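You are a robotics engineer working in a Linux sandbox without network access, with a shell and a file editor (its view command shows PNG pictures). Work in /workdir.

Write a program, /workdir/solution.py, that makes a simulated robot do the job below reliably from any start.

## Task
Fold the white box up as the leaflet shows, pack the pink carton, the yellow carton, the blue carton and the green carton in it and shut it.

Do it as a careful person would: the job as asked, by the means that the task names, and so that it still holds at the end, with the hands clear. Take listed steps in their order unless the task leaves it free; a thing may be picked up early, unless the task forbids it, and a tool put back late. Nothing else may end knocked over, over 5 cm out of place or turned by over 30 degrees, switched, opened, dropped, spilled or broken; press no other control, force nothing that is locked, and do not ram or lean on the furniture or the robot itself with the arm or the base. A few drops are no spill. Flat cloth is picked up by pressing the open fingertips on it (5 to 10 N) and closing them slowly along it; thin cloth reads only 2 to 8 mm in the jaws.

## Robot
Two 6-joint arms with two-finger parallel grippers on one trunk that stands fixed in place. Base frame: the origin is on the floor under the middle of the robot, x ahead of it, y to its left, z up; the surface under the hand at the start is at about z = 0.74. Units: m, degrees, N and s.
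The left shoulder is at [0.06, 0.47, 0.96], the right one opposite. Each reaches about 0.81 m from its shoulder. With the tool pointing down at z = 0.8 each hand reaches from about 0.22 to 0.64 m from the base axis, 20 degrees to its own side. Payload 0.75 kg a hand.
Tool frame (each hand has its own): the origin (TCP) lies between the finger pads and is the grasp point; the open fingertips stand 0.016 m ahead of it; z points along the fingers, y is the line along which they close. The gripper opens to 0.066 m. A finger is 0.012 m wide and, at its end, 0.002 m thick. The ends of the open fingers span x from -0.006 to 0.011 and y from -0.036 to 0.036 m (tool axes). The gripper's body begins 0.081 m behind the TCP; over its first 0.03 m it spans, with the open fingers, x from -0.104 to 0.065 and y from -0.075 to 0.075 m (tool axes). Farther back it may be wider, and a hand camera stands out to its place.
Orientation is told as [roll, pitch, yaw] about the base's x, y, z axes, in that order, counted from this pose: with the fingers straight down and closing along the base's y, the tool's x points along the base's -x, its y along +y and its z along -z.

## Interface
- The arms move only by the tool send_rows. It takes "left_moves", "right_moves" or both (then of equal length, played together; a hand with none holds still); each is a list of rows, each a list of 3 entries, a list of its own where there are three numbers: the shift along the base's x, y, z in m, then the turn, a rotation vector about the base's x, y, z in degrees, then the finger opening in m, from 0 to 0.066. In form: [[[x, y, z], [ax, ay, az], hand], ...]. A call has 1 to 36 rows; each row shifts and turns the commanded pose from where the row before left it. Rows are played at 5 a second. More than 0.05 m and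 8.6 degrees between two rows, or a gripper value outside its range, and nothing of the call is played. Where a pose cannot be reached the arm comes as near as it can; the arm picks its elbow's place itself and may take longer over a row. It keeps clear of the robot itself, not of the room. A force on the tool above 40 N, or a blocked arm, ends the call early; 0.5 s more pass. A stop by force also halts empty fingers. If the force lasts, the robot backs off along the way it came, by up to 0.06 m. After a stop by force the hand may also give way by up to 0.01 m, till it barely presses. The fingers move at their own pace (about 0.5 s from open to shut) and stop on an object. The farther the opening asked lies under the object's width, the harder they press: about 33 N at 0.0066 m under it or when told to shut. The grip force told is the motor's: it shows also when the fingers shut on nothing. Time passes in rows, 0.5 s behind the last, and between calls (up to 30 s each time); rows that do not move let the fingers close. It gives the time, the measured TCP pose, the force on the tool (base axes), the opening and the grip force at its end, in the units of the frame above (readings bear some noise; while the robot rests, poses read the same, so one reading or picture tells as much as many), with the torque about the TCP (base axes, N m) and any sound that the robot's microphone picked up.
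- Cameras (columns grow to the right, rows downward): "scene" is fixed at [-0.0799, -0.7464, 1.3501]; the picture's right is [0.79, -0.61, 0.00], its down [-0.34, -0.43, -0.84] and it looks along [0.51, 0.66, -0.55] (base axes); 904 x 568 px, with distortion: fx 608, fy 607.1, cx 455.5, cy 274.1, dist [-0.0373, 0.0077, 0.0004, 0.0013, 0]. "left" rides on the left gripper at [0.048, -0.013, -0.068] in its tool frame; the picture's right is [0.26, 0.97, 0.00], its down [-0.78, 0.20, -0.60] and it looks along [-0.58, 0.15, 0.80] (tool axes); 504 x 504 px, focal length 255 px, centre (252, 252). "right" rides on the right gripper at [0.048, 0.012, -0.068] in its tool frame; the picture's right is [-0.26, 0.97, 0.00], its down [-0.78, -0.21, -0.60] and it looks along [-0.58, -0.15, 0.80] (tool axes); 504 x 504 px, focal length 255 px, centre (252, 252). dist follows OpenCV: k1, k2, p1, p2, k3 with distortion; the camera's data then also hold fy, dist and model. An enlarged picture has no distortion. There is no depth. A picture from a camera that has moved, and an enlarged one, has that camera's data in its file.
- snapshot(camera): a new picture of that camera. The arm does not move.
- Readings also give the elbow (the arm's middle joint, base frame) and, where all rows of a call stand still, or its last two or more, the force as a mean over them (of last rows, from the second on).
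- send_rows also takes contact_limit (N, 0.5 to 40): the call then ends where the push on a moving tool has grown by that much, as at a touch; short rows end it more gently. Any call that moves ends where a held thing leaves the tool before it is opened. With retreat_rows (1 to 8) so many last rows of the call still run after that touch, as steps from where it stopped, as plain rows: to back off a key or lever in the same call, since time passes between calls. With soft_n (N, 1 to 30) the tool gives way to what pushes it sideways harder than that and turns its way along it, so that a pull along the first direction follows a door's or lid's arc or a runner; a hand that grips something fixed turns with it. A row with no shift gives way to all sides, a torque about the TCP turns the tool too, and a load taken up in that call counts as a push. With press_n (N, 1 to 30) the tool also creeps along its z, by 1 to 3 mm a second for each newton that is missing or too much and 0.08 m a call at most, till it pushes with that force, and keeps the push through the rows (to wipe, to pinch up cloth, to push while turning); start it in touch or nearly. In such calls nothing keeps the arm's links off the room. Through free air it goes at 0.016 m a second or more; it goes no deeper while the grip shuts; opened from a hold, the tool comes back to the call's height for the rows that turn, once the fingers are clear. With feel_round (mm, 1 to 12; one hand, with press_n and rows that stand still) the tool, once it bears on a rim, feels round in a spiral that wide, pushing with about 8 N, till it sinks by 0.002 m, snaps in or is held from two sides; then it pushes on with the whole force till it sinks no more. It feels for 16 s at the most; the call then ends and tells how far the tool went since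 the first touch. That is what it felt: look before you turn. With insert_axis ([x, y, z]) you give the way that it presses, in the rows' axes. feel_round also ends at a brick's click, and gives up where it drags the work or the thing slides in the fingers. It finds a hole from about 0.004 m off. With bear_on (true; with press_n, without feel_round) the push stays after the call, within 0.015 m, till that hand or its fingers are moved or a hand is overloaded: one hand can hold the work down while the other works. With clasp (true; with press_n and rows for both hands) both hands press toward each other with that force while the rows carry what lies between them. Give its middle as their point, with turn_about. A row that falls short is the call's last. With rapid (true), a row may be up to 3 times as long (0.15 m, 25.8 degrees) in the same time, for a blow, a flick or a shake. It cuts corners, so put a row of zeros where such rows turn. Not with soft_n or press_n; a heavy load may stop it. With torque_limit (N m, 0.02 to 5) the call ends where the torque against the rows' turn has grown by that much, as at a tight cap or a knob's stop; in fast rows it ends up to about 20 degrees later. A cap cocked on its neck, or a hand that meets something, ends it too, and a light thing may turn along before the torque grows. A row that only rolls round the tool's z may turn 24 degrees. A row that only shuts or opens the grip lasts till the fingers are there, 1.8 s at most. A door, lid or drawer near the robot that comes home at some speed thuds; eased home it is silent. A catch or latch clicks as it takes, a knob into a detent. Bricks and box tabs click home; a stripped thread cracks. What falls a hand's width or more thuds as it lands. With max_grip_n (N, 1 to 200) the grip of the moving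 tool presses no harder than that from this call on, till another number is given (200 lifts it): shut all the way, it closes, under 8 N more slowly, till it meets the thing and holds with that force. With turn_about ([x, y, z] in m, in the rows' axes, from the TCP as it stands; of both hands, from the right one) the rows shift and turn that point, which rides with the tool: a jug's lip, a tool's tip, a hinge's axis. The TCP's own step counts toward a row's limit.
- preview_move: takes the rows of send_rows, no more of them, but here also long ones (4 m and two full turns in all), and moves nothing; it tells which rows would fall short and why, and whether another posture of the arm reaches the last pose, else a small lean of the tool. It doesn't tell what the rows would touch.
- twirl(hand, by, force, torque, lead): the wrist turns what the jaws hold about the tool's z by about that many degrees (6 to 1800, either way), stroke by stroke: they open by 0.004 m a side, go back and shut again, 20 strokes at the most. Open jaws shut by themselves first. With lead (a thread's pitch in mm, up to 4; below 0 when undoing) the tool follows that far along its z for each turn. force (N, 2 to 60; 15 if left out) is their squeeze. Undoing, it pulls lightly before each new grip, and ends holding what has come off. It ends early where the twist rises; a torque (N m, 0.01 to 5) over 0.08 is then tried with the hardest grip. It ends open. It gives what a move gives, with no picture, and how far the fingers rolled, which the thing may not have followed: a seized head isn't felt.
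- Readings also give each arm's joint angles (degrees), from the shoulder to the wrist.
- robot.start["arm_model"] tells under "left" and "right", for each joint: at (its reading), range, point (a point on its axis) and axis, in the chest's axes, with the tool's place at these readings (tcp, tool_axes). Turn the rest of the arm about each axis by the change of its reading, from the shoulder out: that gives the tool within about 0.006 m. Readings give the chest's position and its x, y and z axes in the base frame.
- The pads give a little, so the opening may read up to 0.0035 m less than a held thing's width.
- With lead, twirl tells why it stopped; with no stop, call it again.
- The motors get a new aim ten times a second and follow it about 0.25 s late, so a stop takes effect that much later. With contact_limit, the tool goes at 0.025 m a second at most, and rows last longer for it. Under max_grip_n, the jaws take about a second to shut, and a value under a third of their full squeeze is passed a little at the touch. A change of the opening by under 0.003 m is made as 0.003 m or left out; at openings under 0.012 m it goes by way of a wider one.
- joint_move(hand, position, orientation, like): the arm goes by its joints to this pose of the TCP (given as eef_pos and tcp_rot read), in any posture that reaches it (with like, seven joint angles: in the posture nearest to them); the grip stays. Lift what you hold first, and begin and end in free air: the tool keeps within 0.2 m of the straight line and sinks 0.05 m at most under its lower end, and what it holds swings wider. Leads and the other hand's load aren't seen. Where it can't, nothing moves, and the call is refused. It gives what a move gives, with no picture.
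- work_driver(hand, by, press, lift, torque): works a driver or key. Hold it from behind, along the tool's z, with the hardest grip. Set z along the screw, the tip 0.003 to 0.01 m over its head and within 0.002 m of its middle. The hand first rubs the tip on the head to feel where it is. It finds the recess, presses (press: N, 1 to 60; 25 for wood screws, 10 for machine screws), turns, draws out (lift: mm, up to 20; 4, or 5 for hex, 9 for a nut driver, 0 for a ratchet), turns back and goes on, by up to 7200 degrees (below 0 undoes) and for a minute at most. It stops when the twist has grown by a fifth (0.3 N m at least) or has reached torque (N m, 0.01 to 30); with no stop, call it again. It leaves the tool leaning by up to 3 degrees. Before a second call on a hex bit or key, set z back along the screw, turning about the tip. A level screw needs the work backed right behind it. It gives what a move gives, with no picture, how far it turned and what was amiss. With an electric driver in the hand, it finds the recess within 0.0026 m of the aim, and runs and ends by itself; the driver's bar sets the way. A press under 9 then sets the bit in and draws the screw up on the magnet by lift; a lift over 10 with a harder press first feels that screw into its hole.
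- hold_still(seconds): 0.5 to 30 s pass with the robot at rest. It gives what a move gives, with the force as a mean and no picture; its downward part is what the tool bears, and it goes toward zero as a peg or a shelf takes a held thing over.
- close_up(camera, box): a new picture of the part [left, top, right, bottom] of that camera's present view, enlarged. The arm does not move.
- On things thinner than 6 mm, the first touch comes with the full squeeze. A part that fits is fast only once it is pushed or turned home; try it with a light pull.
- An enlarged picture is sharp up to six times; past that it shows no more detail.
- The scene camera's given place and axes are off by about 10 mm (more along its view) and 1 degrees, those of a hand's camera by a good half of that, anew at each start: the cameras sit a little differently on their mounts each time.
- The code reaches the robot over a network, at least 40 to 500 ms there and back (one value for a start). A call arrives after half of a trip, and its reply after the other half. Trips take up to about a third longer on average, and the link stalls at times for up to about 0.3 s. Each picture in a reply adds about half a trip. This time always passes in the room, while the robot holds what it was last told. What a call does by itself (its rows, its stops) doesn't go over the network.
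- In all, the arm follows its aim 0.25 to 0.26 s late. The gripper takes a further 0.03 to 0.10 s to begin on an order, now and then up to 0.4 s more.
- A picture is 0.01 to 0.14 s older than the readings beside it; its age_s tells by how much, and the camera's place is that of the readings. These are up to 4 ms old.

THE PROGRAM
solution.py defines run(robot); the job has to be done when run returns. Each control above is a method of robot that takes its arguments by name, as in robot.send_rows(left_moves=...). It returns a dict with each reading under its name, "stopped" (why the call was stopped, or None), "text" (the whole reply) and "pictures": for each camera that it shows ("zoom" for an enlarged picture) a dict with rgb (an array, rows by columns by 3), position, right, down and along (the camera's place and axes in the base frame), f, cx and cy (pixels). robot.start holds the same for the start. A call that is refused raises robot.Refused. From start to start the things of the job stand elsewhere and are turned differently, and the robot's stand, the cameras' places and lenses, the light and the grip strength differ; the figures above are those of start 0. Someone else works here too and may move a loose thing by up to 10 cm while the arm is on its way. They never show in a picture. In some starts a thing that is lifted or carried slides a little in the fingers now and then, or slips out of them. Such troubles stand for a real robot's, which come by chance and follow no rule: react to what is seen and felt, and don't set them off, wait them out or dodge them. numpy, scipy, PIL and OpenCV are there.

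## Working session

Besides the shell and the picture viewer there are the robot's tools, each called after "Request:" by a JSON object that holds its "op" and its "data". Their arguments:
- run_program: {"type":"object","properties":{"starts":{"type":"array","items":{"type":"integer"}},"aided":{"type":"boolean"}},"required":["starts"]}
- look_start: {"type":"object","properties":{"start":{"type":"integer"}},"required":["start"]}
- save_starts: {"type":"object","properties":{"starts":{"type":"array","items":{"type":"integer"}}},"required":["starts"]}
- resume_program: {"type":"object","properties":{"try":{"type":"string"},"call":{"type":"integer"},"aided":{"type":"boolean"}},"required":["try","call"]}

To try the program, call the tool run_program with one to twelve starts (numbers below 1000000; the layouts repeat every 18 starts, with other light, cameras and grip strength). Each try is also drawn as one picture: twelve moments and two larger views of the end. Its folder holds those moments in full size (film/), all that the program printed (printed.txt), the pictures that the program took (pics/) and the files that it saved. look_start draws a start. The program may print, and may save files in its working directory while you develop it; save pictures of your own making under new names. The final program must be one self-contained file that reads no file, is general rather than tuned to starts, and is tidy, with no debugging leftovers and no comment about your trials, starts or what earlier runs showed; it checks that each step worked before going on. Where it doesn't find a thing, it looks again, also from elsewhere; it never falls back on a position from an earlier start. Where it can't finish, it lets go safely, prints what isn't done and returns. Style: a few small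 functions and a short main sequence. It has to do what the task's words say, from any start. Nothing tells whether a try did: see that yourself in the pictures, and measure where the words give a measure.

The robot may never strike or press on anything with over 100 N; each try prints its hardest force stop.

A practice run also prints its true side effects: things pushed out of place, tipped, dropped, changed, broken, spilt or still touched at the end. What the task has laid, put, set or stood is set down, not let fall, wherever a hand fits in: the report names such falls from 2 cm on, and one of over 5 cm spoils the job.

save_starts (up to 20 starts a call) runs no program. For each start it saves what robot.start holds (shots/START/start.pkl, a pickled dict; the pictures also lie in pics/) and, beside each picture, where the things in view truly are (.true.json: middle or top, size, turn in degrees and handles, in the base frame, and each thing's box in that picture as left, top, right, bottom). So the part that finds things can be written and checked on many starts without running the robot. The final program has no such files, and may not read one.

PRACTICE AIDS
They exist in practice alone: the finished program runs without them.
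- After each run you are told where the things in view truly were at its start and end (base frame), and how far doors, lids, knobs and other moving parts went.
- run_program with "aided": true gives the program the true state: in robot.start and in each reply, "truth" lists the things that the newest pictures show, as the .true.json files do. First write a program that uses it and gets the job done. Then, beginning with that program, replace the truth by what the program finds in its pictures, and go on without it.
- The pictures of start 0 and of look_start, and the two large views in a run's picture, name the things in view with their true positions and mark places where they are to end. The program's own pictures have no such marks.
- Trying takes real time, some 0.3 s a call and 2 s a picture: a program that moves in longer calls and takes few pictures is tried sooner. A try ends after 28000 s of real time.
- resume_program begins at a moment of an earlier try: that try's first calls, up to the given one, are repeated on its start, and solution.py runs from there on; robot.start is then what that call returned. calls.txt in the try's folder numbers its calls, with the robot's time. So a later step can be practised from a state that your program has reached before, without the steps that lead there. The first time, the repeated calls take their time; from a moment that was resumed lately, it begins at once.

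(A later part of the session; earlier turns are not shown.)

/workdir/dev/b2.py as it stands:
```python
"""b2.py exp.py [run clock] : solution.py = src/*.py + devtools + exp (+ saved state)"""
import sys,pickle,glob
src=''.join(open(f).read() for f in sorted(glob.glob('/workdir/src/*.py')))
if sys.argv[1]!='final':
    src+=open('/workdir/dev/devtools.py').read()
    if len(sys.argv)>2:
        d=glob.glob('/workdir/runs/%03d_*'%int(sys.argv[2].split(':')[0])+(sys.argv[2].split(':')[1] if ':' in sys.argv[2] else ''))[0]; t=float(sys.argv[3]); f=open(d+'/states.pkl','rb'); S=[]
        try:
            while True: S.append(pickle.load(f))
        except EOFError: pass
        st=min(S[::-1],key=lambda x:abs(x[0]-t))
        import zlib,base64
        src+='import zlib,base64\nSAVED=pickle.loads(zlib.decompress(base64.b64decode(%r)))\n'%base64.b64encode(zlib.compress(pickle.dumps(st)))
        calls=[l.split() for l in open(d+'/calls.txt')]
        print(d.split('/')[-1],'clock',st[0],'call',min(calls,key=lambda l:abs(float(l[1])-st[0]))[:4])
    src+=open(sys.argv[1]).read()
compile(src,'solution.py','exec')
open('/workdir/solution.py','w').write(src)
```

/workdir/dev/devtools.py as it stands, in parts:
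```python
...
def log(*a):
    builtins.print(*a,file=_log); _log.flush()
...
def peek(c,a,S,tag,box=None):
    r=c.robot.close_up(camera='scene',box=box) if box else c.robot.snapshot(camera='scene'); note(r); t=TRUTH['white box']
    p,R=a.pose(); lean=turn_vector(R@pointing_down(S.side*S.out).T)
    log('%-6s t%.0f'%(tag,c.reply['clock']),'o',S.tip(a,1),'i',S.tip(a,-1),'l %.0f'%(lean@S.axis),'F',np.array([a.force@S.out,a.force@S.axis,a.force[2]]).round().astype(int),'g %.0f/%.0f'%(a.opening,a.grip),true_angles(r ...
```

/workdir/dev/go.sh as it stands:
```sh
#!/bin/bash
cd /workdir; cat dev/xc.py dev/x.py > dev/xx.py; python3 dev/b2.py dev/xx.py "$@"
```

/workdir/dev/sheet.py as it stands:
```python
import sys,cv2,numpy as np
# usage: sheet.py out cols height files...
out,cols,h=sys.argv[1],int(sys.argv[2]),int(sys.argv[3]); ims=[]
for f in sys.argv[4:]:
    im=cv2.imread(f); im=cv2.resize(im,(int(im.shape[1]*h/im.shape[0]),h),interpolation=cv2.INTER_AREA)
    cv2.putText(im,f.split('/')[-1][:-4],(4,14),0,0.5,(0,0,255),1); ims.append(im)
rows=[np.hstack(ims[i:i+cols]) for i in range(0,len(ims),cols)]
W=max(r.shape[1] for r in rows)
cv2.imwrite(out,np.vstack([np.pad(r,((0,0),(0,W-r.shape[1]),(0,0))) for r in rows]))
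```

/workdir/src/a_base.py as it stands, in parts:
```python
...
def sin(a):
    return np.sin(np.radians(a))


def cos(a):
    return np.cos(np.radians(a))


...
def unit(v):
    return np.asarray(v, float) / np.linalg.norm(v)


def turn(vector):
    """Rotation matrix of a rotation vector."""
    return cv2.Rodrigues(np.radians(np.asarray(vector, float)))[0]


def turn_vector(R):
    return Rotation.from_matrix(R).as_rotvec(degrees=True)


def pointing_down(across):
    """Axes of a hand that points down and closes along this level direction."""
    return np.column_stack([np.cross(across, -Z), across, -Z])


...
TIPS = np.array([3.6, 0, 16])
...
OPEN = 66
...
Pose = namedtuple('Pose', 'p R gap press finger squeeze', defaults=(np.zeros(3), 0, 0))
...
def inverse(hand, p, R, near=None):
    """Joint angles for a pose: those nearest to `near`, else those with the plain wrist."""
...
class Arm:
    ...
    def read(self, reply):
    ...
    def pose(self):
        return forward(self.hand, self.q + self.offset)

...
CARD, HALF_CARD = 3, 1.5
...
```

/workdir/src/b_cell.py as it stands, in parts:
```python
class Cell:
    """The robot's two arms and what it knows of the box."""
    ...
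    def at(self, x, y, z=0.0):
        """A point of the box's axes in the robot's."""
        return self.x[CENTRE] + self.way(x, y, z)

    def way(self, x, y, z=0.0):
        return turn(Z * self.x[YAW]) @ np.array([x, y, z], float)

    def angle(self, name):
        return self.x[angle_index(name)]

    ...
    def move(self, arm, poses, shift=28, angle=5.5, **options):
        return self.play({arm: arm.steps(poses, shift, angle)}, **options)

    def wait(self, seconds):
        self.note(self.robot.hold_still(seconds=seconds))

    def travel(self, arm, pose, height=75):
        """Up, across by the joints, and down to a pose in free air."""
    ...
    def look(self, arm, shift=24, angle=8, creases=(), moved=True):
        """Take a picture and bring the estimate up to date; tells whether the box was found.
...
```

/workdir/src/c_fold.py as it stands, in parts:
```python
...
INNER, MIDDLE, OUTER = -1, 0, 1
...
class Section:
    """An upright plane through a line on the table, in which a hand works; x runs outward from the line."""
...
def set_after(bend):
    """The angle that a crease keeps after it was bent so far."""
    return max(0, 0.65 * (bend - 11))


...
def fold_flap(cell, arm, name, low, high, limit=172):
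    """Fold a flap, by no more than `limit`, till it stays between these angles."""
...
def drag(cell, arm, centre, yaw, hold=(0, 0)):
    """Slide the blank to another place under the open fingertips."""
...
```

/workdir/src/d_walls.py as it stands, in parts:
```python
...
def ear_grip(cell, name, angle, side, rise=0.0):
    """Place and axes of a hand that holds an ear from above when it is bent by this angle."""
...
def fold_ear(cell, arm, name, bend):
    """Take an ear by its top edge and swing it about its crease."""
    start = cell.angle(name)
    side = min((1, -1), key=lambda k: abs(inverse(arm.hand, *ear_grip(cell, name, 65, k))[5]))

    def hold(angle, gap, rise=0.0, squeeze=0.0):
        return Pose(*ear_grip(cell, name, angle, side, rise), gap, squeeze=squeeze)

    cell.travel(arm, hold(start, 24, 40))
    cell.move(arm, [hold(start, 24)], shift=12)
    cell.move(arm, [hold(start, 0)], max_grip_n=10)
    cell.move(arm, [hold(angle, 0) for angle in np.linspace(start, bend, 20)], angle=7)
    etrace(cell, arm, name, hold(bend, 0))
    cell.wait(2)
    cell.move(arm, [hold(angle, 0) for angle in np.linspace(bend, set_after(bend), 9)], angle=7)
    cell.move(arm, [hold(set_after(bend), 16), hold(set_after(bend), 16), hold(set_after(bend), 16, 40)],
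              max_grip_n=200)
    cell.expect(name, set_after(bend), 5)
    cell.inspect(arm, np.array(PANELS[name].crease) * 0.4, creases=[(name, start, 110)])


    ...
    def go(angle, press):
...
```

Request:
{"op": "resume_program", "data": {"try": "063_start15", "call": 656, "aided": true}}

```text
start 15: the program crashed; ended at 1055 s after 12 calls; force stops 0; side effects: none; picture: runs/064_start15/film.png
truly, at the start (base frame, m): white box middle [0.394, -0.181, 0.741], turned -177.0 degrees; pink carton middle [0.581, 0.222, 0.76], turned 115.0 degrees; white box inside top [0.394, -0.183, 0.743], turned -177.0 degrees; yellow carton middle [0.499, 0.244, 0.76], turned 105.0 degrees; blue carton middle [0.454, 0.173, 0.76], turned 108.0 degrees; green carton middle [0.372, 0.195, 0.76], turned 118.0 degrees; order board middle [0.486, 0.212, 0.744], turned 111.0 degrees; white box inner wall middle [0.385, -0.014, 0.741], turned to -0.0 degrees (shut 90.0, open 0.0); white box right front ear middle [0.266, -0.08, 0.741], turned to -0.0 degrees (shut 90.0, open 0.0); white box wall top middle [0.387, -0.043, 0.741], turned to -0.0 degrees (shut 90.0, open 0.0); white box front wall middle [0.388, -0.073, 0.741], turned to -0.0 degrees (shut 90.0, open 0.0); white box right side middle [0.271, -0.187, 0.741], turned to 0.0 degrees (shut 90.0, open 0.0); white box right back ear middle [0.277, -0.294, 0.741], turned to 0.0 degrees (shut 90.0, open 0.0); white box left front ear middle [0.511, -0.067, 0.741], turned to -0.0 degrees (shut 90.0, open 0.0); white box back wall middle [0.399, -0.289, 0.741], turned to -0.0 degrees (shut 90.0, open 0.0); white box left side middle [0.517, -0.175, 0.741], turned to 0.0 degrees (shut 90.0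, open 0.0)
truly, at the end (base frame, m): white box middle [0.371, -0.09, 0.741], turned 176.0 degrees; pink carton middle [0.581, 0.222, 0.76], turned 115.0 degrees; white box inside top [0.371, -0.092, 0.743], turned 176.0 degrees; yellow carton middle [0.499, 0.244, 0.76], turned 105.0 degrees; blue carton middle [0.454, 0.173, 0.76], turned 108.0 degrees; green carton middle [0.372, 0.195, 0.76], turned 118.0 degrees; white box right lid wing middle [0.243, -0.296, 0.742], turned to 0.3 degrees (shut 90.0, open 0.0); white box lid middle [0.356, -0.301, 0.741], turned to 0.0 degrees (shut 90.0, open 0.0); white box lid flap middle [0.35, -0.372, 0.763], turned to 101.8 degrees (shut 90.0, open 0.0); white box right back ear middle [0.296, -0.172, 0.768], turned to 71.3 degrees (shut 90.0, open 0.0); white box back wall middle [0.363, -0.198, 0.741], turned to -0.0 degrees (shut 90.0, open 0.0); white box left lid wing middle [0.444, -0.31, 0.762], turned to 97.7 degrees (shut 90.0, open 0.0); white box right side middle [0.275, -0.083, 0.768], turned to 90.3 degrees (shut 90.0, open 0.0); white box left back ear middle [0.434, -0.184, 0.768], turned to 68.5 degrees (shut 90.0, open 0.0); order board middle [0.486, 0.212, 0.744], turned 111.0 degrees; white box left side middle [0.468, -0.097, 0.768], turned to 89.0 degrees (shut 90.0, open 0.0)
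truly, parts that move: white box inner wall turns from 90 (shut) to 0 (open) degrees: -0 at the start, -0 to 91 on the way, 91 at the end; white box right front ear turns from 90 (shut) to 0 (open) degrees: -0 at the start, -0 to -0 on the way, -0 at the end; white box wall top turns from 90 (shut) to 0 (open) degrees: -0 at the start, -0 to 88.3 on the way, 88.2 at the end; white box front wall turns from 90 (shut) to 0 (open) degrees: -0 at the start, -0 to 89.5 on the way, 89.5 at the end; white box right side turns from 90 (shut) to 0 (open) degrees: 0 at the start, 0 to 90.3 on the way, 90.3 at the end; white box right back ear turns from 90 (shut) to 0 (open) degrees: 0 at the start, 0 to 71.6 on the way, 71.3 at the end; white box left front ear turns from 90 (shut) to 0 (open) degrees: -0 at the start, -0 to 89.6 on the way, 89.6 at the end; white box back wall turns from 90 (shut) to 0 (open) degrees: -0 at the start, -0.1 to 0.1 on the way, -0 at the end
Traceback (most recent call last):
  File "solution.py", line 1071, in run
    fold_flap(c,a,'right lid wing',95,104)
    ~~~~~~~~~^^^^^^^^^^^^^^^^^^^^^^^^^^^^^
  File "solution.py", line 824, in fold_flap
    peel(cell, arm, name)
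    ~~~~^^^^^^^^^^^^^^^^^
  File "solution.py", line 778, in peel
    section, pin, press = set_pin(cell, arm, name)
                          ~~~~~~~^^^^^^^^^^^^^^^^^
  File "solution.py", line 771, in set_pin
    press = bear_down(cell, arm, section.pose(INNER, pin, CARD, 2.8, gap))
  File "solution.py", line 729, in bear_down
    cell.move(arm, [pose._replace(press=-Z * 2), pose._replace(press=-Z * press)])
    ~~~~~~~~~^^^^^^^^^^^^^^^^^^^^^^^^^^^^^^^^^^^^^^^^^^^^^^^^^^^^^^^^^^^^^^^^^^^^^
  File "solution.py", line 583, in move
    return self.play({arm: arm.steps(poses, shift, angle)}, **options)
           ~~~~~~~~~^^^^^^^^^^^^^^^^^^^^^^^^^^^^^^^^^^^^^^^^^^^^^^^^^^
  File "solution.py", line 1008, in _m
    ok=_move(c,paths,**k); note(c.reply)
  File "solution.py", line 564, in play
    raise Failed('a hand cannot get where it is needed')
<run_path>.Failed: a hand cannot get where it is needed
```

```bash
cd /workdir; python3 dev/lg.py - | cut -c1-130 | head -50
```

```text
064_start15
drag [-3.2 -2.6 17.] [-1.7 0.8 0.2]
drag [-6.5 -2.4 11.8] [-9. 9.5 0.4]
drag [-0.5 5.4 6.] [1.7 -0.8 -0.1]
look1 r t1049 ok 145/161 [368 -87 738 176] e [-2.1 2.4] 0 fw=89/90 iw=91/91 lbe=69/68 lf=101/? lfe=90/? llw=97/98 ls=88/89 rbe=72/
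look2 r t1053 ok 111/172 [369 -87 739 176] e [-1.9 2.2] 0 lf=101/102
STOP t1054 ["row 2 (row 2: the arm would meet the robot's body; short by 0.007 m and 0.0 degrees)"]
  File "solution.py", line 564, in play
    raise Failed('a hand cannot get where it is needed')
<run_path>.Failed: a hand cannot get where it is needed
```

```bash
cd /workdir && cat > dev/x.py <<'E'
def probe(c,a):
    # where does the platform begin, for several hand poses
    p0,R0=a.aim
    for tag,R,gap in (('jaws x cam+y',pointing_down(-X),66),('jaws x cam-y',pointing_down(X),66),('jaws x shut',pointing_down(X),0),('jaws y cam out',pointing_down(Y),66),('jaws 45',pointing_down(unit([1,1,0])),66),('jaws -45',pointing_down(unit([-1,1,0])),66),('jaws x lean out 10',turn(Y*-10)@pointing_down(X),66),('jaws x lean away 20',turn(Y*20)@pointing_down(X),66),('jaws y lean away 20',turn(Y*20)@pointing_down(Y),66)):
        res=[]
        for y,z in ((-300,745),(-120,745),(-120,800),(-120,850)):
            lo,hi=120,330
            for _ in range(6):
                m=(lo+hi)/2; up=np.array([350,y,z])-R@TIPS
                r=c.robot.preview_move(right_moves=[[((up-p0)/1000).tolist(),turn_vector(R@R0.T).tolist(),gap/1000],[[(m-350)/1000,0,0],[0,0,0],gap/1000]])
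                if "robot's body" in r['text']: lo=m
                else: hi=m
            res.append(round(hi))
        log(tag,res)
    log(r['text'][:300])
def run(robot):
    c=Cell(robot); a=c.right
    for k in range(3):
        if c.at(92,222)[0]>280: break
        drag(c,a,(385,-90),182,(0,60))
    fold_flap(c,a,'right lid wing',95,104)
    for k in range(2):
        if np.linalg.norm(c.x[18:20]-(330,-60))<10: break
        drag(c,a,(330,-60),180,(0,60))
    probe(c,a)
E
dev/go.sh 64 1049
```

```text
064_start15 clock 1049.2 call ['663', '1049.2', 's', 'send_rows']
```

```bash
cd /workdir && tail -8 runs/064_start15/calls.txt
```

```text
661 1046.0 s send_rows
662 1047.0 s send_rows
663 1049.2 s send_rows
664 1049.3 s snapshot
665 1052.7 s send_rows
666 1052.8 s snapshot
667 1054.0 s send_rows
668 1054.8 s send_rows
```

Request:
{"op": "resume_program", "data": {"try": "064_start15", "call": 664, "aided": true}}

```text
start 15: the program ran to its end; ended at 1231 s after 319 calls; force stops 0; side effects: none; picture: runs/065_start15/film.png
truly, at the start (base frame, m): white box middle [0.394, -0.181, 0.741], turned -177.0 degrees; pink carton middle [0.581, 0.222, 0.76], turned 115.0 degrees; white box inside top [0.394, -0.183, 0.743], turned -177.0 degrees; yellow carton middle [0.499, 0.244, 0.76], turned 105.0 degrees; blue carton middle [0.454, 0.173, 0.76], turned 108.0 degrees; green carton middle [0.372, 0.195, 0.76], turned 118.0 degrees; order board middle [0.486, 0.212, 0.744], turned 111.0 degrees; white box inner wall middle [0.385, -0.014, 0.741], turned to -0.0 degrees (shut 90.0, open 0.0); white box right front ear middle [0.266, -0.08, 0.741], turned to -0.0 degrees (shut 90.0, open 0.0); white box wall top middle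 [0.387, -0.043, 0.741], turned to -0.0 degrees (shut 90.0, open 0.0); white box front wall middle [0.388, -0.073, 0.741], turned to -0.0 degrees (shut 90.0, open 0.0); white box right side middle [0.271, -0.187, 0.741], turned to 0.0 degrees (shut 90.0, open 0.0); white box right back ear middle [0.277, -0.294, 0.741], turned to 0.0 degrees (shut 90.0, open 0.0); white box left front ear middle [0.511, -0.067, 0.741], turned to -0.0 degrees (shut 90.0, open 0.0); white box back wall middle [0.399, -0.289, 0.741], turned to -0.0 degrees (shut 90.0, open 0.0); white box left side middle [0.517, -0.175, 0.741], turned to 0.0 degrees (shut 90.0, open 0.0)
truly, at the end (base frame, m): white box middle [0.342, -0.061, 0.742], turned -180.0 degrees; pink carton middle [0.581, 0.222, 0.76], turned 115.0 degrees; white box inside top [0.342, -0.063, 0.743], turned -180.0 degrees; yellow carton middle [0.499, 0.244, 0.76], turned 105.0 degrees; blue carton middle [0.454, 0.173, 0.76], turned 108.0 degrees; green carton middle [0.372, 0.195, 0.76], turned 118.0 degrees; white box right back ear middle [0.273, -0.149, 0.768], turned to 71.2 degrees (shut 90.0, open 0.0); white box left back ear middle [0.411, -0.15, 0.768], turned to 68.4 degrees (shut 90.0, open 0.0); white box wall top middle [0.342, 0.017, 0.795], turned to 88.1 degrees (shut 90.0, open 0.0); white box right side middle [0.245, -0.061, 0.768], turned to 90.3 degrees (shut 90.0, open 0.0); white box back wall middle [0.342, -0.169, 0.741], turned to -0.0 degrees (shut 90.0, open 0.0); white box left side middle [0.439, -0.061, 0.768], turned to 89.1 degrees (shut 90.0, open 0.0); white box inner wall middle [0.342, 0.014, 0.769], turned to 91.1 degrees (shut 90.0, open 0.0); white box front wall middle [0.342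, 0.021, 0.768], turned to 89.5 degrees (shut 90.0, open 0.0); white box lid middle [0.342, -0.272, 0.741], turned to -0.0 degrees (shut 90.0, open 0.0); white box right lid wing middle [0.254, -0.276, 0.762], turned to 100.6 degrees (shut 90.0, open 0.0)
truly, parts that move: white box inner wall turns from 90 (shut) to 0 (open) degrees: -0 at the start, -0 to 91.1 on the way, 91.1 at the end; white box right front ear turns from 90 (shut) to 0 (open) degrees: -0 at the start, -0 to 89.6 on the way, 89.6 at the end; white box wall top turns from 90 (shut) to 0 (open) degrees: -0 at the start, -0 to 88.2 on the way, 88.1 at the end; white box front wall turns from 90 (shut) to 0 (open) degrees: -0 at the start, -0 to 89.5 on the way, 89.5 at the end; white box right side turns from 90 (shut) to 0 (open) degrees: 0 at the start, 0 to 90.3 on the way, 90.3 at the end; white box right back ear turns from 90 (shut) to 0 (open) degrees: 0 at the start, 0 to 71.3 on the way, 71.2 at the end; white box left front ear turns from 90 (shut) to 0 (open) degrees: -0 at the start, -0 to 89.6 on the way, 89.6 at the end; white box back wall turns from 90 (shut) to 0 (open) degrees: -0 at the start, -0.1 to -0 on the way, -0 at the end
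```

```bash
cd /workdir; python3 dev/lg.py - | cut -c1-130 | head -50
```

```text
065_start15
drag [-1.3 -2.5 18.3] [2.5 -3.2 0.2]
drag [-5.8 -2.8 10.5] [-6.6 3.3 0.3]
drag [-7.6 -1.4 12.5] [-3.1 3.9 -0.3]
drag [-1.4 4.2 10.2] [-2.4 3.2 -0.1]
look1 r t1060 ok 145/163 [381 -83 738 177] e [-3.1 1.5] 1 fw=90/90 iw=91/91 lbe=69/68 lf=101/? lfe=90/90 llw=97/? ls=89/89 rbe=72/
look2 r t1063 ok 106/141 [382 -83 739 177] e [-2.9 1.4] 1 lf=100/102 llw=97/98
P14 t1065 o [48.5 0.6] i [-17.3 3.9] l 2.9 F [0 2 23] g 65.9/0 0.3
peel t1069 o [22.2 37.] i [-10. 4.7] l -45.1 F [4 0 6] g 45.6/0 0.0
look3 r t1077 ok 204/229 [381 -85 739 178] e [-2.5 1.] 1 rlw=19/?
look4 r t1080 ok 141/225 [382 -85 739 177] e [-2. 0.5] 1 
P26 t1084 o [48.4 0.6] i [-16.3 3.6] l 2.7 F [-4 1 26] g 64.7/0 0.0
peel t1088 o [24.8 38.6] i [-8.5 4.6] l -45.6 F [3 -1 21] g 47.6/4 57.7
STOP t1091 stopped in row 1 (right hand): the held thing left the tool; the commanded []
look5 r t1096 ok 202/232 [387 -80 739 179] e [-1.6 1.9] 1 rlw=15/26
look6 r t1099 FAIL 112/202 [387 -79 739 179] e [-1.5 2.7] 1 
look7 r t1099 FAIL 106/201 [388 -79 739 179] e [-1. 2.9] 1 
P14 t1102 o [51. 0.4] i [-14.8 3.1] l 2.4 F [4 2 26] g 65.9/0 25.6
peel t1105 o [17.7 33.5] i [-11.3 4.5] l -45.1 F [5 1 8] g 41.0/1 63.6
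look8 r t1114 ok 198/224 [393 -78 739 180] e [-2. 2.7] -0 rlw=32/32
look9 r t1116 ok 153/228 [392 -78 739 180] e [-2.1 3.] -0 
P25 t1120 o [44.5 0.4] i [-20.9 3.3] l 2.5 F [-1 0 22] g 65.5/0 32.5
STOP t1135 stopped in row 1 (right hand): the held thing left the tool; the commanded []
sw86/34 t1135 o [1.5 27.2] i [-20.5 4.] l -46.5 F [1 1 7] g 32.0/0 110.8
look10 r t1144 ok 206/226 [391 -78 739 180] e [-2.1 1.9] -0 rlw=60/61
look11 r t1146 ok 150/225 [391 -77 739 180] e [-2.2 2.1] -0 
P31 t1151 o [29. 0.3] i [-36.1 3.4] l 2.7 F [-5 -2 25] g 65.1/0 60.6
sw163/41 t1161 o [-23. 10.2] i [-28.8 3.8] l -47.7 F [12 1 27] g 8.6/0 163.6
look12 r t1169 ok 198/230 [389 -78 739 181] e [-1.8 2.2] 0 rlw=93/94
look13 r t1172 ok 192/293 [389 -78 739 181] e [-1.7 2.9] 0 
P35 t1178 o [18.9 0.4] i [-46.2 3.1] l 2.4 F [-4 -2 24] g 65.1/0 94.0
sw171/41 t1186 o [-32.7 7.9] i [-40.9 3.2] l -30.0 F [16 5 32] g 9.4/0 170.6
look14 r t1195 ok 226/265 [390 -78 739 181] e [-1.7 2.4] 0 rlw=101/101
drag [-1.8 -2.6 17.2] [-1.5 -1.4 0.]
drag [4.2 0. 6.1] [8.3 -5.2 0.5]
drag [3.7 -0.2 5.5] [-0.5 -0.9 0.6]
look15 r t1205 ok 139/162 [339 -59 739 180] e [-2.9 1.7] 0 
jaws x cam+y [251, 251, 228, 123]
jaws x cam-y [123, 123, 123, 123]
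jaws x shut [123, 123, 123, 123]
jaws y cam out [228, 228, 189, 123]
jaws 45 [241, 241, 222, 123]
jaws -45 [238, 238, 222, 123]
jaws x lean out 10 [123, 123, 123, 123]
jaws x lean away 20 [123, 123, 123, 123]
jaws y lean away 20 [179, 179, 182, 123]
every row is in reach
```

```bash
cd /workdir
cat > src/f_lid.py <<'E'


# ---------------------------------------------------------------- the lid

def side_grip(cell, rise, gap, press=0.0):
    """The left hand astride the far side wall, leaning away from the lid."""
    R = turn(cell.way(40, 0)) @ pointing_down(cell.way(1, 0))
    if abs(inverse('left', cell.at(-96.5, -20, 40), R)[5]) > 120:
        R = R * [-1, -1, 1]
    return Pose(cell.at(-96.5, -15, 38 + rise), R, gap, -Z * press)


def hold_side(cell, arm):
    cell.travel(arm, side_grip(cell, 45, 30), height=110)
    cell.move(arm, [side_grip(cell, 0, 30)], shift=15)
    cell.move(arm, [side_grip(cell, 0, 0)], max_grip_n=20)
    cell.move(arm, [side_grip(cell, 0, 0, 6)])


def lift_lid(cell, arm):
    """Lift the lid by its flap, so that it stays high enough for the fingers to pass under its end."""
    section, flap = Section(cell, arm, (0, 81.5), (0, 1)), cell.angle('lid flap')

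    def holding(angle, gap, reach=26):
        place = 205.7 * np.array([cos(angle), sin(angle)]) + reach * np.array([cos(angle + flap), sin(angle + flap)])
        return section.pose(MIDDLE, *place + (0, HALF_CARD), 90 - flap - angle * 0.75, gap)

    cell.travel(arm, holding(0, 36, 65), height=95)
    cell.move(arm, [holding(0, 36)], shift=15)
    cell.move(arm, [holding(0, 0)], max_grip_n=10)
    cell.move(arm, [holding(angle, 0) for angle in (10, 20, 30, 40)], shift=12)
    peek(cell, arm, section, 'lifted')
    cell.wait(1.5)
    cell.move(arm, [holding(angle, 0) for angle in (30, 16)], shift=12)
    cell.move(arm, [holding(16, 36)] * 2 + [holding(16, 36, 65)], shift=15, max_grip_n=200)
    peek(cell, arm, section, 'let go')


def behind_lid(cell, angle, reach, lean, press=0.0):
    """The hand with its fingertips behind the lid, which stands at this angle from flat open to shut at 180."""
    back = min(angle, 90)
    point = (53.5 * np.array([cos(back), sin(back)]) + reach * np.array([cos(angle), sin(angle)])
             + 4 * np.array([sin(angle), -cos(angle)]))
    R = turn(cell.way(-lean, 0)) @ pointing_down(cell.way(-1, 0))
    return Pose(cell.at(0, 81.5 + point[0], HALF_CARD + point[1]), R, 40, -Z * press)
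E
cat > dev/x.py <<'E'
def run(robot):
    c=Cell(robot); a=c.right; l=c.left; S=Section(c,a,(0,81.5),(0,1)); B=[420,180,720,400]
    c.travel(a,Pose(c.at(0,250,130),pointing_down(Y),OPEN))
    c.travel(l,side_grip(c,110,OPEN),height=140); c.look(l,20,5,moved=False)
    hold_side(c,l); peek(c,l,Section(c,l,(-96.5,0),(-1,0)),'hold')
    lift_lid(c,a)
    start=behind_lid(c,8,175,40)
    c.travel(a,start,height=140)
    for ang,reach,lean in ((8,135,40),(25,135,40),(45,130,42),(65,120,48),(80,105,55),(90,100,55),(105,95,55),(120,92,50)):
        c.move(a,[behind_lid(c,ang,reach,lean)],shift=12); peek(c,a,S,'a%d'%ang,B if ang in (25,90,120) else None)
    c.move(l,[side_grip(c,0,30)]*2+[side_grip(c,0,30)._replace(p=c.at(-96.5,-75,105)),side_grip(c,0,30)._replace(p=c.at(-96.5,-200,150))],max_grip_n=200)
    for ang,reach,lean in ((135,88,45),(150,85,40),(160,85,35),(168,88,30),(175,95,30),(180,105,30)):
        c.move(a,[behind_lid(c,ang,reach,lean)],shift=8); peek(c,a,S,'a%d'%ang,B if ang in (150,168,180) else None)
    for p in (5,12):
        c.move(a,[behind_lid(c,180,125,30,p)],shift=8); peek(c,a,S,'p%d'%p)
    c.wait(3)
    c.move(a,[behind_lid(c,180,125,30)._replace(p=c.at(0,-40,z)) for z in (65,130)],shift=10); peek(c,a,S,'off',B)
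    c.wait(5); peek(c,a,S,'later')
E
dev/go.sh 65 1205;  grep -n " 120[45]\." runs/065_start15/calls.txt | head -4
```

```text
065_start15 clock 1205.2 call ['766', '1205.2', 's', 'send_rows']
766:766 1205.2 s send_rows
767:767 1205.3 s snapshot
768:768 1205.7 s preview_move
769:769 1205.8 s preview_move
```

Request:
{"op": "resume_program", "data": {"try": "065_start15", "call": 767, "aided": true}}

```text
start 15: the program ran to its end; ended at 1281 s after 57 calls; force stops 0; side effects: toy box lid is still touched; picture: runs/066_start15/film.png
truly, at the start (base frame, m): white box middle [0.394, -0.181, 0.741], turned -177.0 degrees; pink carton middle [0.581, 0.222, 0.76], turned 115.0 degrees; white box inside top [0.394, -0.183, 0.743], turned -177.0 degrees; yellow carton middle [0.499, 0.244, 0.76], turned 105.0 degrees; blue carton middle [0.454, 0.173, 0.76], turned 108.0 degrees; green carton middle [0.372, 0.195, 0.76], turned 118.0 degrees; order board middle [0.486, 0.212, 0.744], turned 111.0 degrees; white box inner wall middle [0.385, -0.014, 0.741], turned to -0.0 degrees (shut 90.0, open 0.0); white box right front ear middle [0.266, -0.08, 0.741], turned to -0.0 degrees (shut 90.0, open 0.0); white box wall top middle [0.387, -0.043, 0.741], turned to -0.0 degrees (shut 90.0, open 0.0); white box front wall middle [0.388, -0.073, 0.741], turned to -0.0 degrees (shut 90.0, open 0.0); white box right side middle [0.271, -0.187, 0.741], turned to 0.0 degrees (shut 90.0, open 0.0); white box right back ear middle [0.277, -0.294, 0.741], turned to 0.0 degrees (shut 90.0, open 0.0); white box left front ear middle [0.511, -0.067, 0.741], turned to -0.0 degrees (shut 90.0, open 0.0); white box back wall middle [0.399, -0.289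, 0.741], turned to -0.0 degrees (shut 90.0, open 0.0); white box left side middle [0.517, -0.175, 0.741], turned to 0.0 degrees (shut 90.0, open 0.0)
truly, at the end (base frame, m): white box middle [0.351, 0.001, 0.741], turned 178.0 degrees; pink carton middle [0.581, 0.222, 0.76], turned 115.0 degrees; white box inside top [0.35, -0.001, 0.743], turned 178.0 degrees; yellow carton middle [0.499, 0.244, 0.76], turned 105.0 degrees; blue carton middle [0.454, 0.173, 0.76], turned 108.0 degrees; green carton middle [0.372, 0.195, 0.76], turned 118.0 degrees; white box lid flap middle [0.35, -0.006, 0.854], turned to 92.3 degrees (shut 90.0, open 0.0); white box lid middle [0.348, -0.075, 0.817], turned to 111.8 degrees (shut 90.0, open 0.0); white box right lid wing middle [0.263, -0.056, 0.805], turned to 107.9 degrees (shut 90.0, open 0.0); white box left lid wing middle [0.435, -0.061, 0.805], turned to 105.5 degrees (shut 90.0, open 0.0); white box wall top middle [0.353, 0.079, 0.795], turned to 78.8 degrees (shut 90.0, open 0.0); white box right back ear middle [0.263, -0.048, 0.768], turned to 156.9 degrees (shut 90.0, open 0.0); white box left back ear middle [0.436, -0.052, 0.768], turned to 159.5 degrees (shut 90.0, open 0.0); white box right side middle [0.253, 0.004, 0.768], turned to 88.5 degrees (shut 90.0, open 0.0); white box left front ear middle [0.421, 0.077, 0.769], turned to 89.9 degrees (shut 90.0, open 0.0); white box back wall middle [0.348, -0.105, 0.752], turned to 23.5 degrees (shut 90.0, open 0.0)
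truly, parts that move: white box inner wall turns from 90 (shut) to 0 (open) degrees: -0 at the start, -0 to 100.1 on the way, 100.1 at the end; white box right front ear turns from 90 (shut) to 0 (open) degrees: -0 at the start, -0 to -0 on the way, -0 at the end; white box wall top turns from 90 (shut) to 0 (open) degrees: -0 at the start, -0 to 88.2 on the way, 78.8 at the end; white box front wall turns from 90 (shut) to 0 (open) degrees: -0 at the start, -0 to 89.6 on the way, 89.6 at the end; white box right side turns from 90 (shut) to 0 (open) degrees: 0 at the start, 0 to 90.3 on the way, 88.5 at the end; white box right back ear turns from 90 (shut) to 0 (open) degrees: 0 at the start, 0 to 172 on the way, 156.9 at the end; white box left front ear turns from 90 (shut) to 0 (open) degrees: -0 at the start, -0 to 89.9 on the way, 89.9 at the end; white box back wall turns from 90 (shut) to 0 (open) degrees: -0 at the start, -0.1 to 36.7 on the way, 23.5 at the end
```

```bash
cd /workdir; python3 dev/lg.py - | cut -c1-170 | head -50
```

```text
066_start15
look1 l t1216 ok 186/215 [341 -60 739 179] e [-0.4 0.7] -0 fw=91/90 iw=91/91 lbe=69/68 lf=102/102 lfe=90/90 llw=96/98 ls=87/89 rbe=71/? rfe=90/? rlw=99/101 rs=90/? wt=88/
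hold t1222 o [1.8 37.6] i [3.8 37.6] l -62 F [-1 2 3] g 2/17 [342 -61 741] -180.0
lifted t1231 o [135.8 150.] i [134. 148.4] l -41 F [0 -1 -4] g 2/11 l=41 lf=79 [342 -61 743] -180.0
let go t1238 o [182.7 123.2] i [149.4 108.7] l -24 F [-1 0 -2] g 36/0 l=16 lf=92 [343 -61 741] -180.0
a8 t1244 o [191.4 22.7] i [192.1 22.7] l 31 F [5 -1 1] g 39/0 [346 -57 741] 180.0
a25 t1246 o [172.8 77.8] i [173.5 77.6] l 31 F [1 -1 -2] g 39/0 l=28 [347 -56 741] 179.0
a45 t1248 o [134.3 127.4] i [135. 127.5] l 33 F [1 -1 -2] g 39/0 l=48 [346 -56 741] 179.0
a65 t1250 o [78. 158.2] i [78.5 158.3] l 38 F [1 0 -1] g 39/0 l=71 [346 -56 741] 179.0
a80 t1252 o [30. 158.4] i [30.6 158.5] l 43 F [0 -1 1] g 39/0 l=92 [346 -56 741] 179.0
a90 t1253 o [3.4 159.9] i [4.2 160.] l 44 F [5 -3 7] g 39/0 lbe=116 l=94 [346 -56 741] 179.0
a105 t1255 o [-21.1 148.6] i [-20.3 148.6] l 43 F [3 -2 2] g 39/0 lbe=128 llw=111 l=106 rlw=112 [346 -56 741] 179.0
a120 t1256 o [-43.5 137.3] i [-42.6 137.3] l 39 F [3 -2 1] g 39/1 lbe=142 llw=114 l=113 rlw=117 [346 -56 741] 179.0
a135 t1260 o [-62.2 124.7] i [-61.2 124.8] l 36 F [2 -1 2] g 39/0 bw=2 lbe=147 l=124 rbe=144 rs=89 [347 -32 741] 179.0
a150 t1262 o [-75.8 105.8] i [-75.3 106.] l 32 F [2 -2 3] g 39/0 bw=10 lbe=155 l=127 rbe=153 [347 -32 741] 179.0
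a160 t1263 o [-84.8 94.6] i [-83.8 94.6] l 29 F [2 -1 6] g 39/0 bw=18 lbe=161 rbe=160 [347 -31 741] 179.0
a168 t1264 o [-91.2 85.1] i [-90.3 85.3] l 25 F [1 -2 5] g 39/0 bw=24 lbe=165 rbe=165 [347 -31 741] 179.0
a175 t1266 o [-100.7 75.9] i [-99.7 76.3] l 25 F [1 1 6] g 39/0 bw=32 lbe=171 llw=116 rbe=171 [347 -31 741] 179.0
a180 t1267 o [-110.4 72.5] i [-109.2 72.9] l 26 F [7 -3 14] g 40/1 bw=35 rbe=172 [350 -25 741] 179.0
p5 t1268 o [-128.3 71.5] i [-126.8 71.7] l 25 F [8 -2 14] g 39/0 iw=94 wt=85 [354 -8 741] 178.0
p12 t1269 o [-128.7 71.] i [-127.2 71.3] l 26 F [3 0 18] g 39/0 bw=36 iw=97 llw=117 wt=83 [354 -8 741] 178.0
off t1275 o [-121.9 130.3] i [-121.2 130.3] l 24 F [0 -1 -2] g 39/0 bw=24 lbe=160 llw=106 l=112 rbe=157 rlw=108 wt=79 [351 1 741] 178.0
later t1281 o [-122.5 132.7] i [-121.8 132.6] l 24 F [0 0 -1] g 39/0 [351 1 741] 178.0
```

```bash
cd /workdir && grep -o '^[a-z0-9 ]\{3,7\} t[0-9]*\|bw=[-0-9.]*\| l=[-0-9.]*' runs/066_start15/log.txt | tr '\n' ' ' | cut -c1-700; ls runs/066_start15/pics/*zoom* | head; python3 dev/sheet.py pics/s.png 4 300 runs/066_start15/pics/*zoom*.png
```

```text
look1 l t1216 hold   t1222 lifted t1231  l=41.0 let go t1238  l=15.6 a8     t1244  l=16.4 a25    t1246  l=28.1 a45    t1248  l=47.9 a65    t1250  l=71.3 a80    t1252  l=91.9 a90    t1253  l=94.4 a105   t1255  l=106.0 a120   t1256  l=113.2 a135   t1260 bw=2.5  l=124.1 a150   t1262 bw=10.0  l=127.0 a160   t1263 bw=17.7  l=127.2 a168   t1264 bw=24.3  l=127.3 a175   t1266 bw=32.5  l=127.3 a180   t1267 bw=35.3  l=127.2 p5     t1268 bw=36.0  l=127.2 p12    t1269 bw=36.4  l=127.2 off    t1275 bw=24.0  l=112.1 later  t1281 bw=23.6  l=111.8 
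runs/066_start15/pics/866_zoom.json
runs/066_start15/pics/866_zoom.png
runs/066_start15/pics/874_zoom.json
runs/066_start15/pics/874_zoom.png
runs/066_start15/pics/878_zoom.json
runs/066_start15/pics/878_zoom.png
runs/066_start15/pics/883_zoom.json
runs/066_start15/pics/883_zoom.png
runs/066_start15/pics/887_zoom.json
runs/066_start15/pics/887_zoom.png
```

View /workdir/pics/s.png

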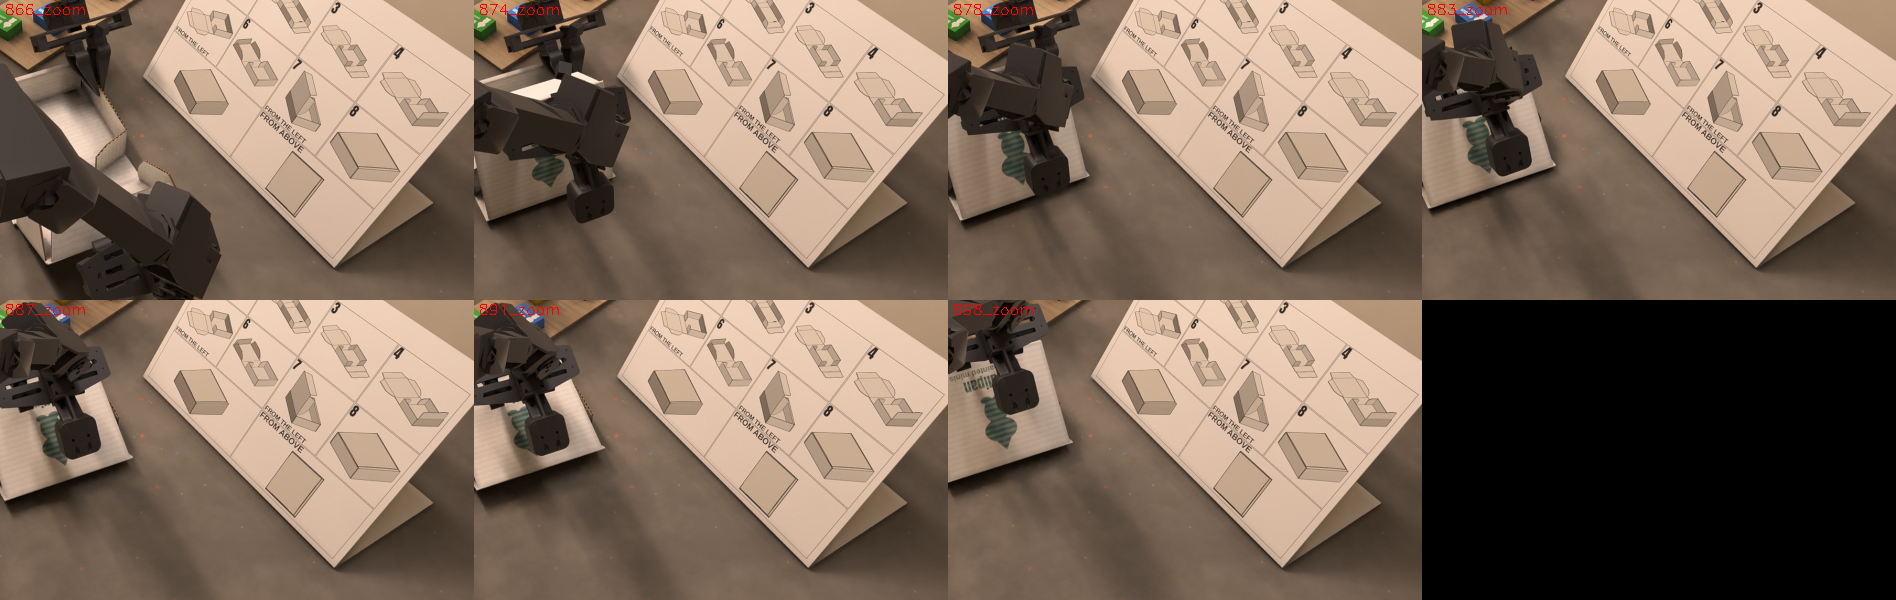

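```bash
cd /workdir
python3 - <<'E'
s=open('src/d_walls.py').read()
s=s.replace('''    def hold(angle, gap, rise=0.0, squeeze=0.0):
        return Pose(*ear_grip(cell, name, angle, side, rise), gap, squeeze=squeeze)
''','''    def hold(angle, gap, rise=0.0, press=0.0):
        return Pose(*ear_grip(cell, name, angle, side, rise), gap, -Z * press)
''')
s=s.replace("[hold(angle, 0) for angle in np.linspace(start, bend, 20)]","[hold(angle, 0, 0, 5) for angle in np.linspace(start, bend, 20)]")
s=s.replace("[hold(angle, 0) for angle in np.linspace(bend, set_after(bend), 9)]","[hold(angle, 0, 0, 3) for angle in np.linspace(bend, set_after(bend), 9)]")
s=s.replace("inverse(arm.hand, *ear_grip(cell, name, 65, k))[5]","inverse(arm.hand, *ear_grip(cell, name, (start + bend) / 2, k))[5]")
open('src/d_walls.py','w').write(s)
s=open('src/f_lid.py').read()
s=s.replace("90 - flap - angle * 0.75","90 - flap - angle")
s=s.replace("(10, 20, 30, 40)","(10, 20, 30, 36)").replace("holding(16,","holding(14,").replace("(30, 16)","(26, 14)")
open('src/f_lid.py','w').write(s)
s=open('dev/x.py').read()
s=s.replace("B=[420,180,720,400]\n","B=[330,150,630,370]\n    for n in ('left back ear','right back ear'): fold_ear(c,a,n,158)\n    S=Section(c,a,(0,81.5),(0,1))\n")
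s=s.replace("B if ang in (25,90,120) else None","None").replace("B if ang in (150,168,180) else None","None")
s=s.replace("for z in (65,130)],shift=10); peek","for z in (65,130)],shift=10); c.travel(a,Pose(c.at(0,150,220),pointing_down(X),OPEN),height=200); peek")
open('dev/x.py','w').write(s)
E
dev/go.sh 65 1205
```

```text
065_start15 clock 1205.2 call ['766', '1205.2', 's', 'send_rows']
```

Request:
{"op": "resume_program", "data": {"try": "065_start15", "call": 767, "aided": true}}

```text
start 15: the program crashed; ended at 1263 s after 28 calls; force stops 0; side effects: none; picture: runs/067_start15/film.png
truly, at the start (base frame, m): white box middle [0.394, -0.181, 0.741], turned -177.0 degrees; pink carton middle [0.581, 0.222, 0.76], turned 115.0 degrees; white box inside top [0.394, -0.183, 0.743], turned -177.0 degrees; yellow carton middle [0.499, 0.244, 0.76], turned 105.0 degrees; blue carton middle [0.454, 0.173, 0.76], turned 108.0 degrees; green carton middle [0.372, 0.195, 0.76], turned 118.0 degrees; order board middle [0.486, 0.212, 0.744], turned 111.0 degrees; white box inner wall middle [0.385, -0.014, 0.741], turned to -0.0 degrees (shut 90.0, open 0.0); white box right front ear middle [0.266, -0.08, 0.741], turned to -0.0 degrees (shut 90.0, open 0.0); white box wall top middle [0.387, -0.043, 0.741], turned to -0.0 degrees (shut 90.0, open 0.0); white box front wall middle [0.388, -0.073, 0.741], turned to -0.0 degrees (shut 90.0, open 0.0); white box right side middle [0.271, -0.187, 0.741], turned to 0.0 degrees (shut 90.0, open 0.0); white box right back ear middle [0.277, -0.294, 0.741], turned to 0.0 degrees (shut 90.0, open 0.0); white box left front ear middle [0.511, -0.067, 0.741], turned to -0.0 degrees (shut 90.0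, open 0.0); white box back wall middle [0.399, -0.289, 0.741], turned to -0.0 degrees (shut 90.0, open 0.0); white box left side middle [0.517, -0.175, 0.741], turned to 0.0 degrees (shut 90.0, open 0.0)
truly, at the end (base frame, m): white box middle [0.391, -0.014, 0.742], turned 156.0 degrees; pink carton middle [0.581, 0.222, 0.76], turned 115.0 degrees; white box inside top [0.391, -0.016, 0.743], turned 156.0 degrees; yellow carton middle [0.499, 0.245, 0.76], turned 105.0 degrees; blue carton middle [0.454, 0.174, 0.76], turned 108.0 degrees; green carton middle [0.372, 0.196, 0.76], turned 118.0 degrees; white box left side middle [0.48, -0.053, 0.768], turned to 89.2 degrees (shut 90.0, open 0.0); white box left front ear middle [0.485, 0.03, 0.768], turned to 89.6 degrees (shut 90.0, open 0.0); white box wall top middle [0.423, 0.058, 0.795], turned to 88.1 degrees (shut 90.0, open 0.0); white box inner wall middle [0.422, 0.054, 0.769], turned to 91.1 degrees (shut 90.0, open 0.0); white box front wall middle [0.424, 0.061, 0.768], turned to 89.5 degrees (shut 90.0, open 0.0); white box lid flap middle [0.277, -0.273, 0.763], turned to 101.7 degrees (shut 90.0, open 0.0); white box left back ear middle [0.419, -0.125, 0.768], turned to 66.4 degrees (shut 90.0, open 0.0); white box lid middle [0.306, -0.208, 0.741], turned to -0.0 degrees (shut 90.0, open 0.0); white box left lid wing middle [0.387, -0.247, 0.762], turned to 97.5 degrees (shut 90.0, open 0.0); white box right lid wing middle [0.224, -0.175, 0.762], turned to 100.6 degrees (shut 90.0, open 0.0)
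truly, parts that move: white box inner wall turns from 90 (shut) to 0 (open) degrees: -0 at the start, -0 to 91.1 on the way, 91.1 at the end; white box right front ear turns from 90 (shut) to 0 (open) degrees: -0 at the start, -0 to 89.6 on the way, 89.6 at the end; white box wall top turns from 90 (shut) to 0 (open) degrees: -0 at the start, -0 to 88.1 on the way, 88.1 at the end; white box front wall turns from 90 (shut) to 0 (open) degrees: -0 at the start, -0 to 89.5 on the way, 89.5 at the end; white box right side turns from 90 (shut) to 0 (open) degrees: 0 at the start, 0 to 90.3 on the way, 90.2 at the end; white box right back ear turns from 90 (shut) to 0 (open) degrees: 0 at the start, 0 to 150.3 on the way, 86.7 at the end; white box left front ear turns from 90 (shut) to 0 (open) degrees: -0 at the start, -0 to 89.6 on the way, 89.6 at the end; white box back wall turns from 90 (shut) to 0 (open) degrees: -0 at the start, -0.1 to 0.2 on the way, 0 at the end
Traceback (most recent call last):
  File "solution.py", line 1117, in run
    hold_side(c,l); peek(c,l,Section(c,l,(-96.5,0),(-1,0)),'hold')
    ~~~~~~~~~^^^^^
  File "solution.py", line 991, in hold_side
    cell.move(arm, [side_grip(cell, 0, 30)], shift=15)
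    ~~~~~~~~~^^^^^^^^^^^^^^^^^^^^^^^^^^^^^^^^^^^^^^^^^
  File "solution.py", line 583, in move
    return self.play({arm: arm.steps(poses, shift, angle)}, **options)
           ~~~~~~~~~^^^^^^^^^^^^^^^^^^^^^^^^^^^^^^^^^^^^^^^^^^^^^^^^^^
  File "solution.py", line 1053, in _m
    ok=_move(c,paths,**k); note(c.reply)
  File "solution.py", line 564, in play
    raise Failed('a hand cannot get where it is needed')
<run_path>.Failed: a hand cannot get where it is needed
```

```bash
cd /workdir; python3 dev/lg.py - | cut -c1-170 | head -50
```

```text
067_start15
left back ear t1218 err [-1.8 0.1 -3.6] [0.4 0.2 0.3] F [-3.8 -2.3 1.9] g 2.3/12 fw=90 iw=91 lbe=128 llw=98 ls=89 rbe=71 rs=90 wt=88 [0.392, -0.027, 0.742] 151.0
look1 r t1228 FAIL 22/148 [334 -58 739 179] e [-59.6 -32.5] 28 fw=89/90 iw=91/91 lbe=96/66 lf=101/? lfe=90/? llw=98/? ls=89/89 rbe=71/71 rfe=90/90 rlw=101/? rs=89/90 wt=8
look2 r t1230 ok 189/196 [392 -23 739 151] e [-2. 2.7] 0 lbe=67/66 rlw=101/101
right back ear t1242 err [0.4 -1.6 -1.9] [-0.3 0.2 -1.3] F [-3.5 -5.2 7.] g 2.3/12 rbe=150 [0.391, -0.015, 0.742] 156.0
look3 r t1253 ok 268/318 [389 -12 739 156] e [-1.6 1.4] 1 lfe=90/90 rbe=88/87
REACH left 6 of 18 d617 [-38.2 70.3 11.3 -38.5 87.1 -106.7]
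look4 l t1261 ok 182/222 [392 -14 739 156] e [1.1 -0.4] 0 lf=101/102 ls=86/89 rlw=98/101 rs=92/?
REACH left 3 of 3 d616 [-38.2 76.3 11.3 -38.9 82.7 -102.6]
REACH left 4 of 4 d615 [-38.2 80.5 11.3 -39.3 79.4 -99.9]
  File "solution.py", line 564, in play
    raise Failed('a hand cannot get where it is needed')
<run_path>.Failed: a hand cannot get where it is needed
```

```bash
cd /workdir
python3 - <<'E'
s=open('src/d_walls.py').read()
s=s.replace('''    def hold(angle, gap, rise=0.0, press=0.0):
        return Pose(*ear_grip(cell, name, angle, side, rise), gap, -Z * press)
''','''    def hold(angle, gap, rise=0.0):
        return Pose(*ear_grip(cell, name, angle, side, rise), gap)
''')
s=s.replace("hold(angle, 0, 0, 5)","hold(angle, 0)").replace("hold(angle, 0, 0, 3)","hold(angle, 0)")
open('src/d_walls.py','w').write(s)
s=open('dev/x.py').read()
s=s.replace("    for n in ('left back ear','right back ear'): fold_ear(c,a,n,158)\n","""    R=turn(c.way(35,0))@pointing_down(c.way(-1,0))
    c.travel(l,Pose(c.at(0,-120,150),R,OPEN),height=140); c.look(l,20,5,moved=False)
    c.travel(l,Pose(c.at(0,-79,70),R,OPEN)); c.move(l,[Pose(c.at(0,-79,59),R,OPEN,-Z*p) for p in (2,16)]); log(l.force)
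    for n in ('left back ear','right back ear'): fold_ear(c,a,n,162)
    c.move(l,[Pose(c.at(0,-85,90),R,OPEN)])
""")
s=s.replace("c.travel(l,side_grip(c,110,OPEN),height=140); c.look(l,20,5,moved=False)","c.travel(l,side_grip(c,110,OPEN),height=140); c.look(l,12,4)")
open('dev/x.py','w').write(s)
E
dev/go.sh 65 1205
```

```text
065_start15 clock 1205.2 call ['766', '1205.2', 's', 'send_rows']
```

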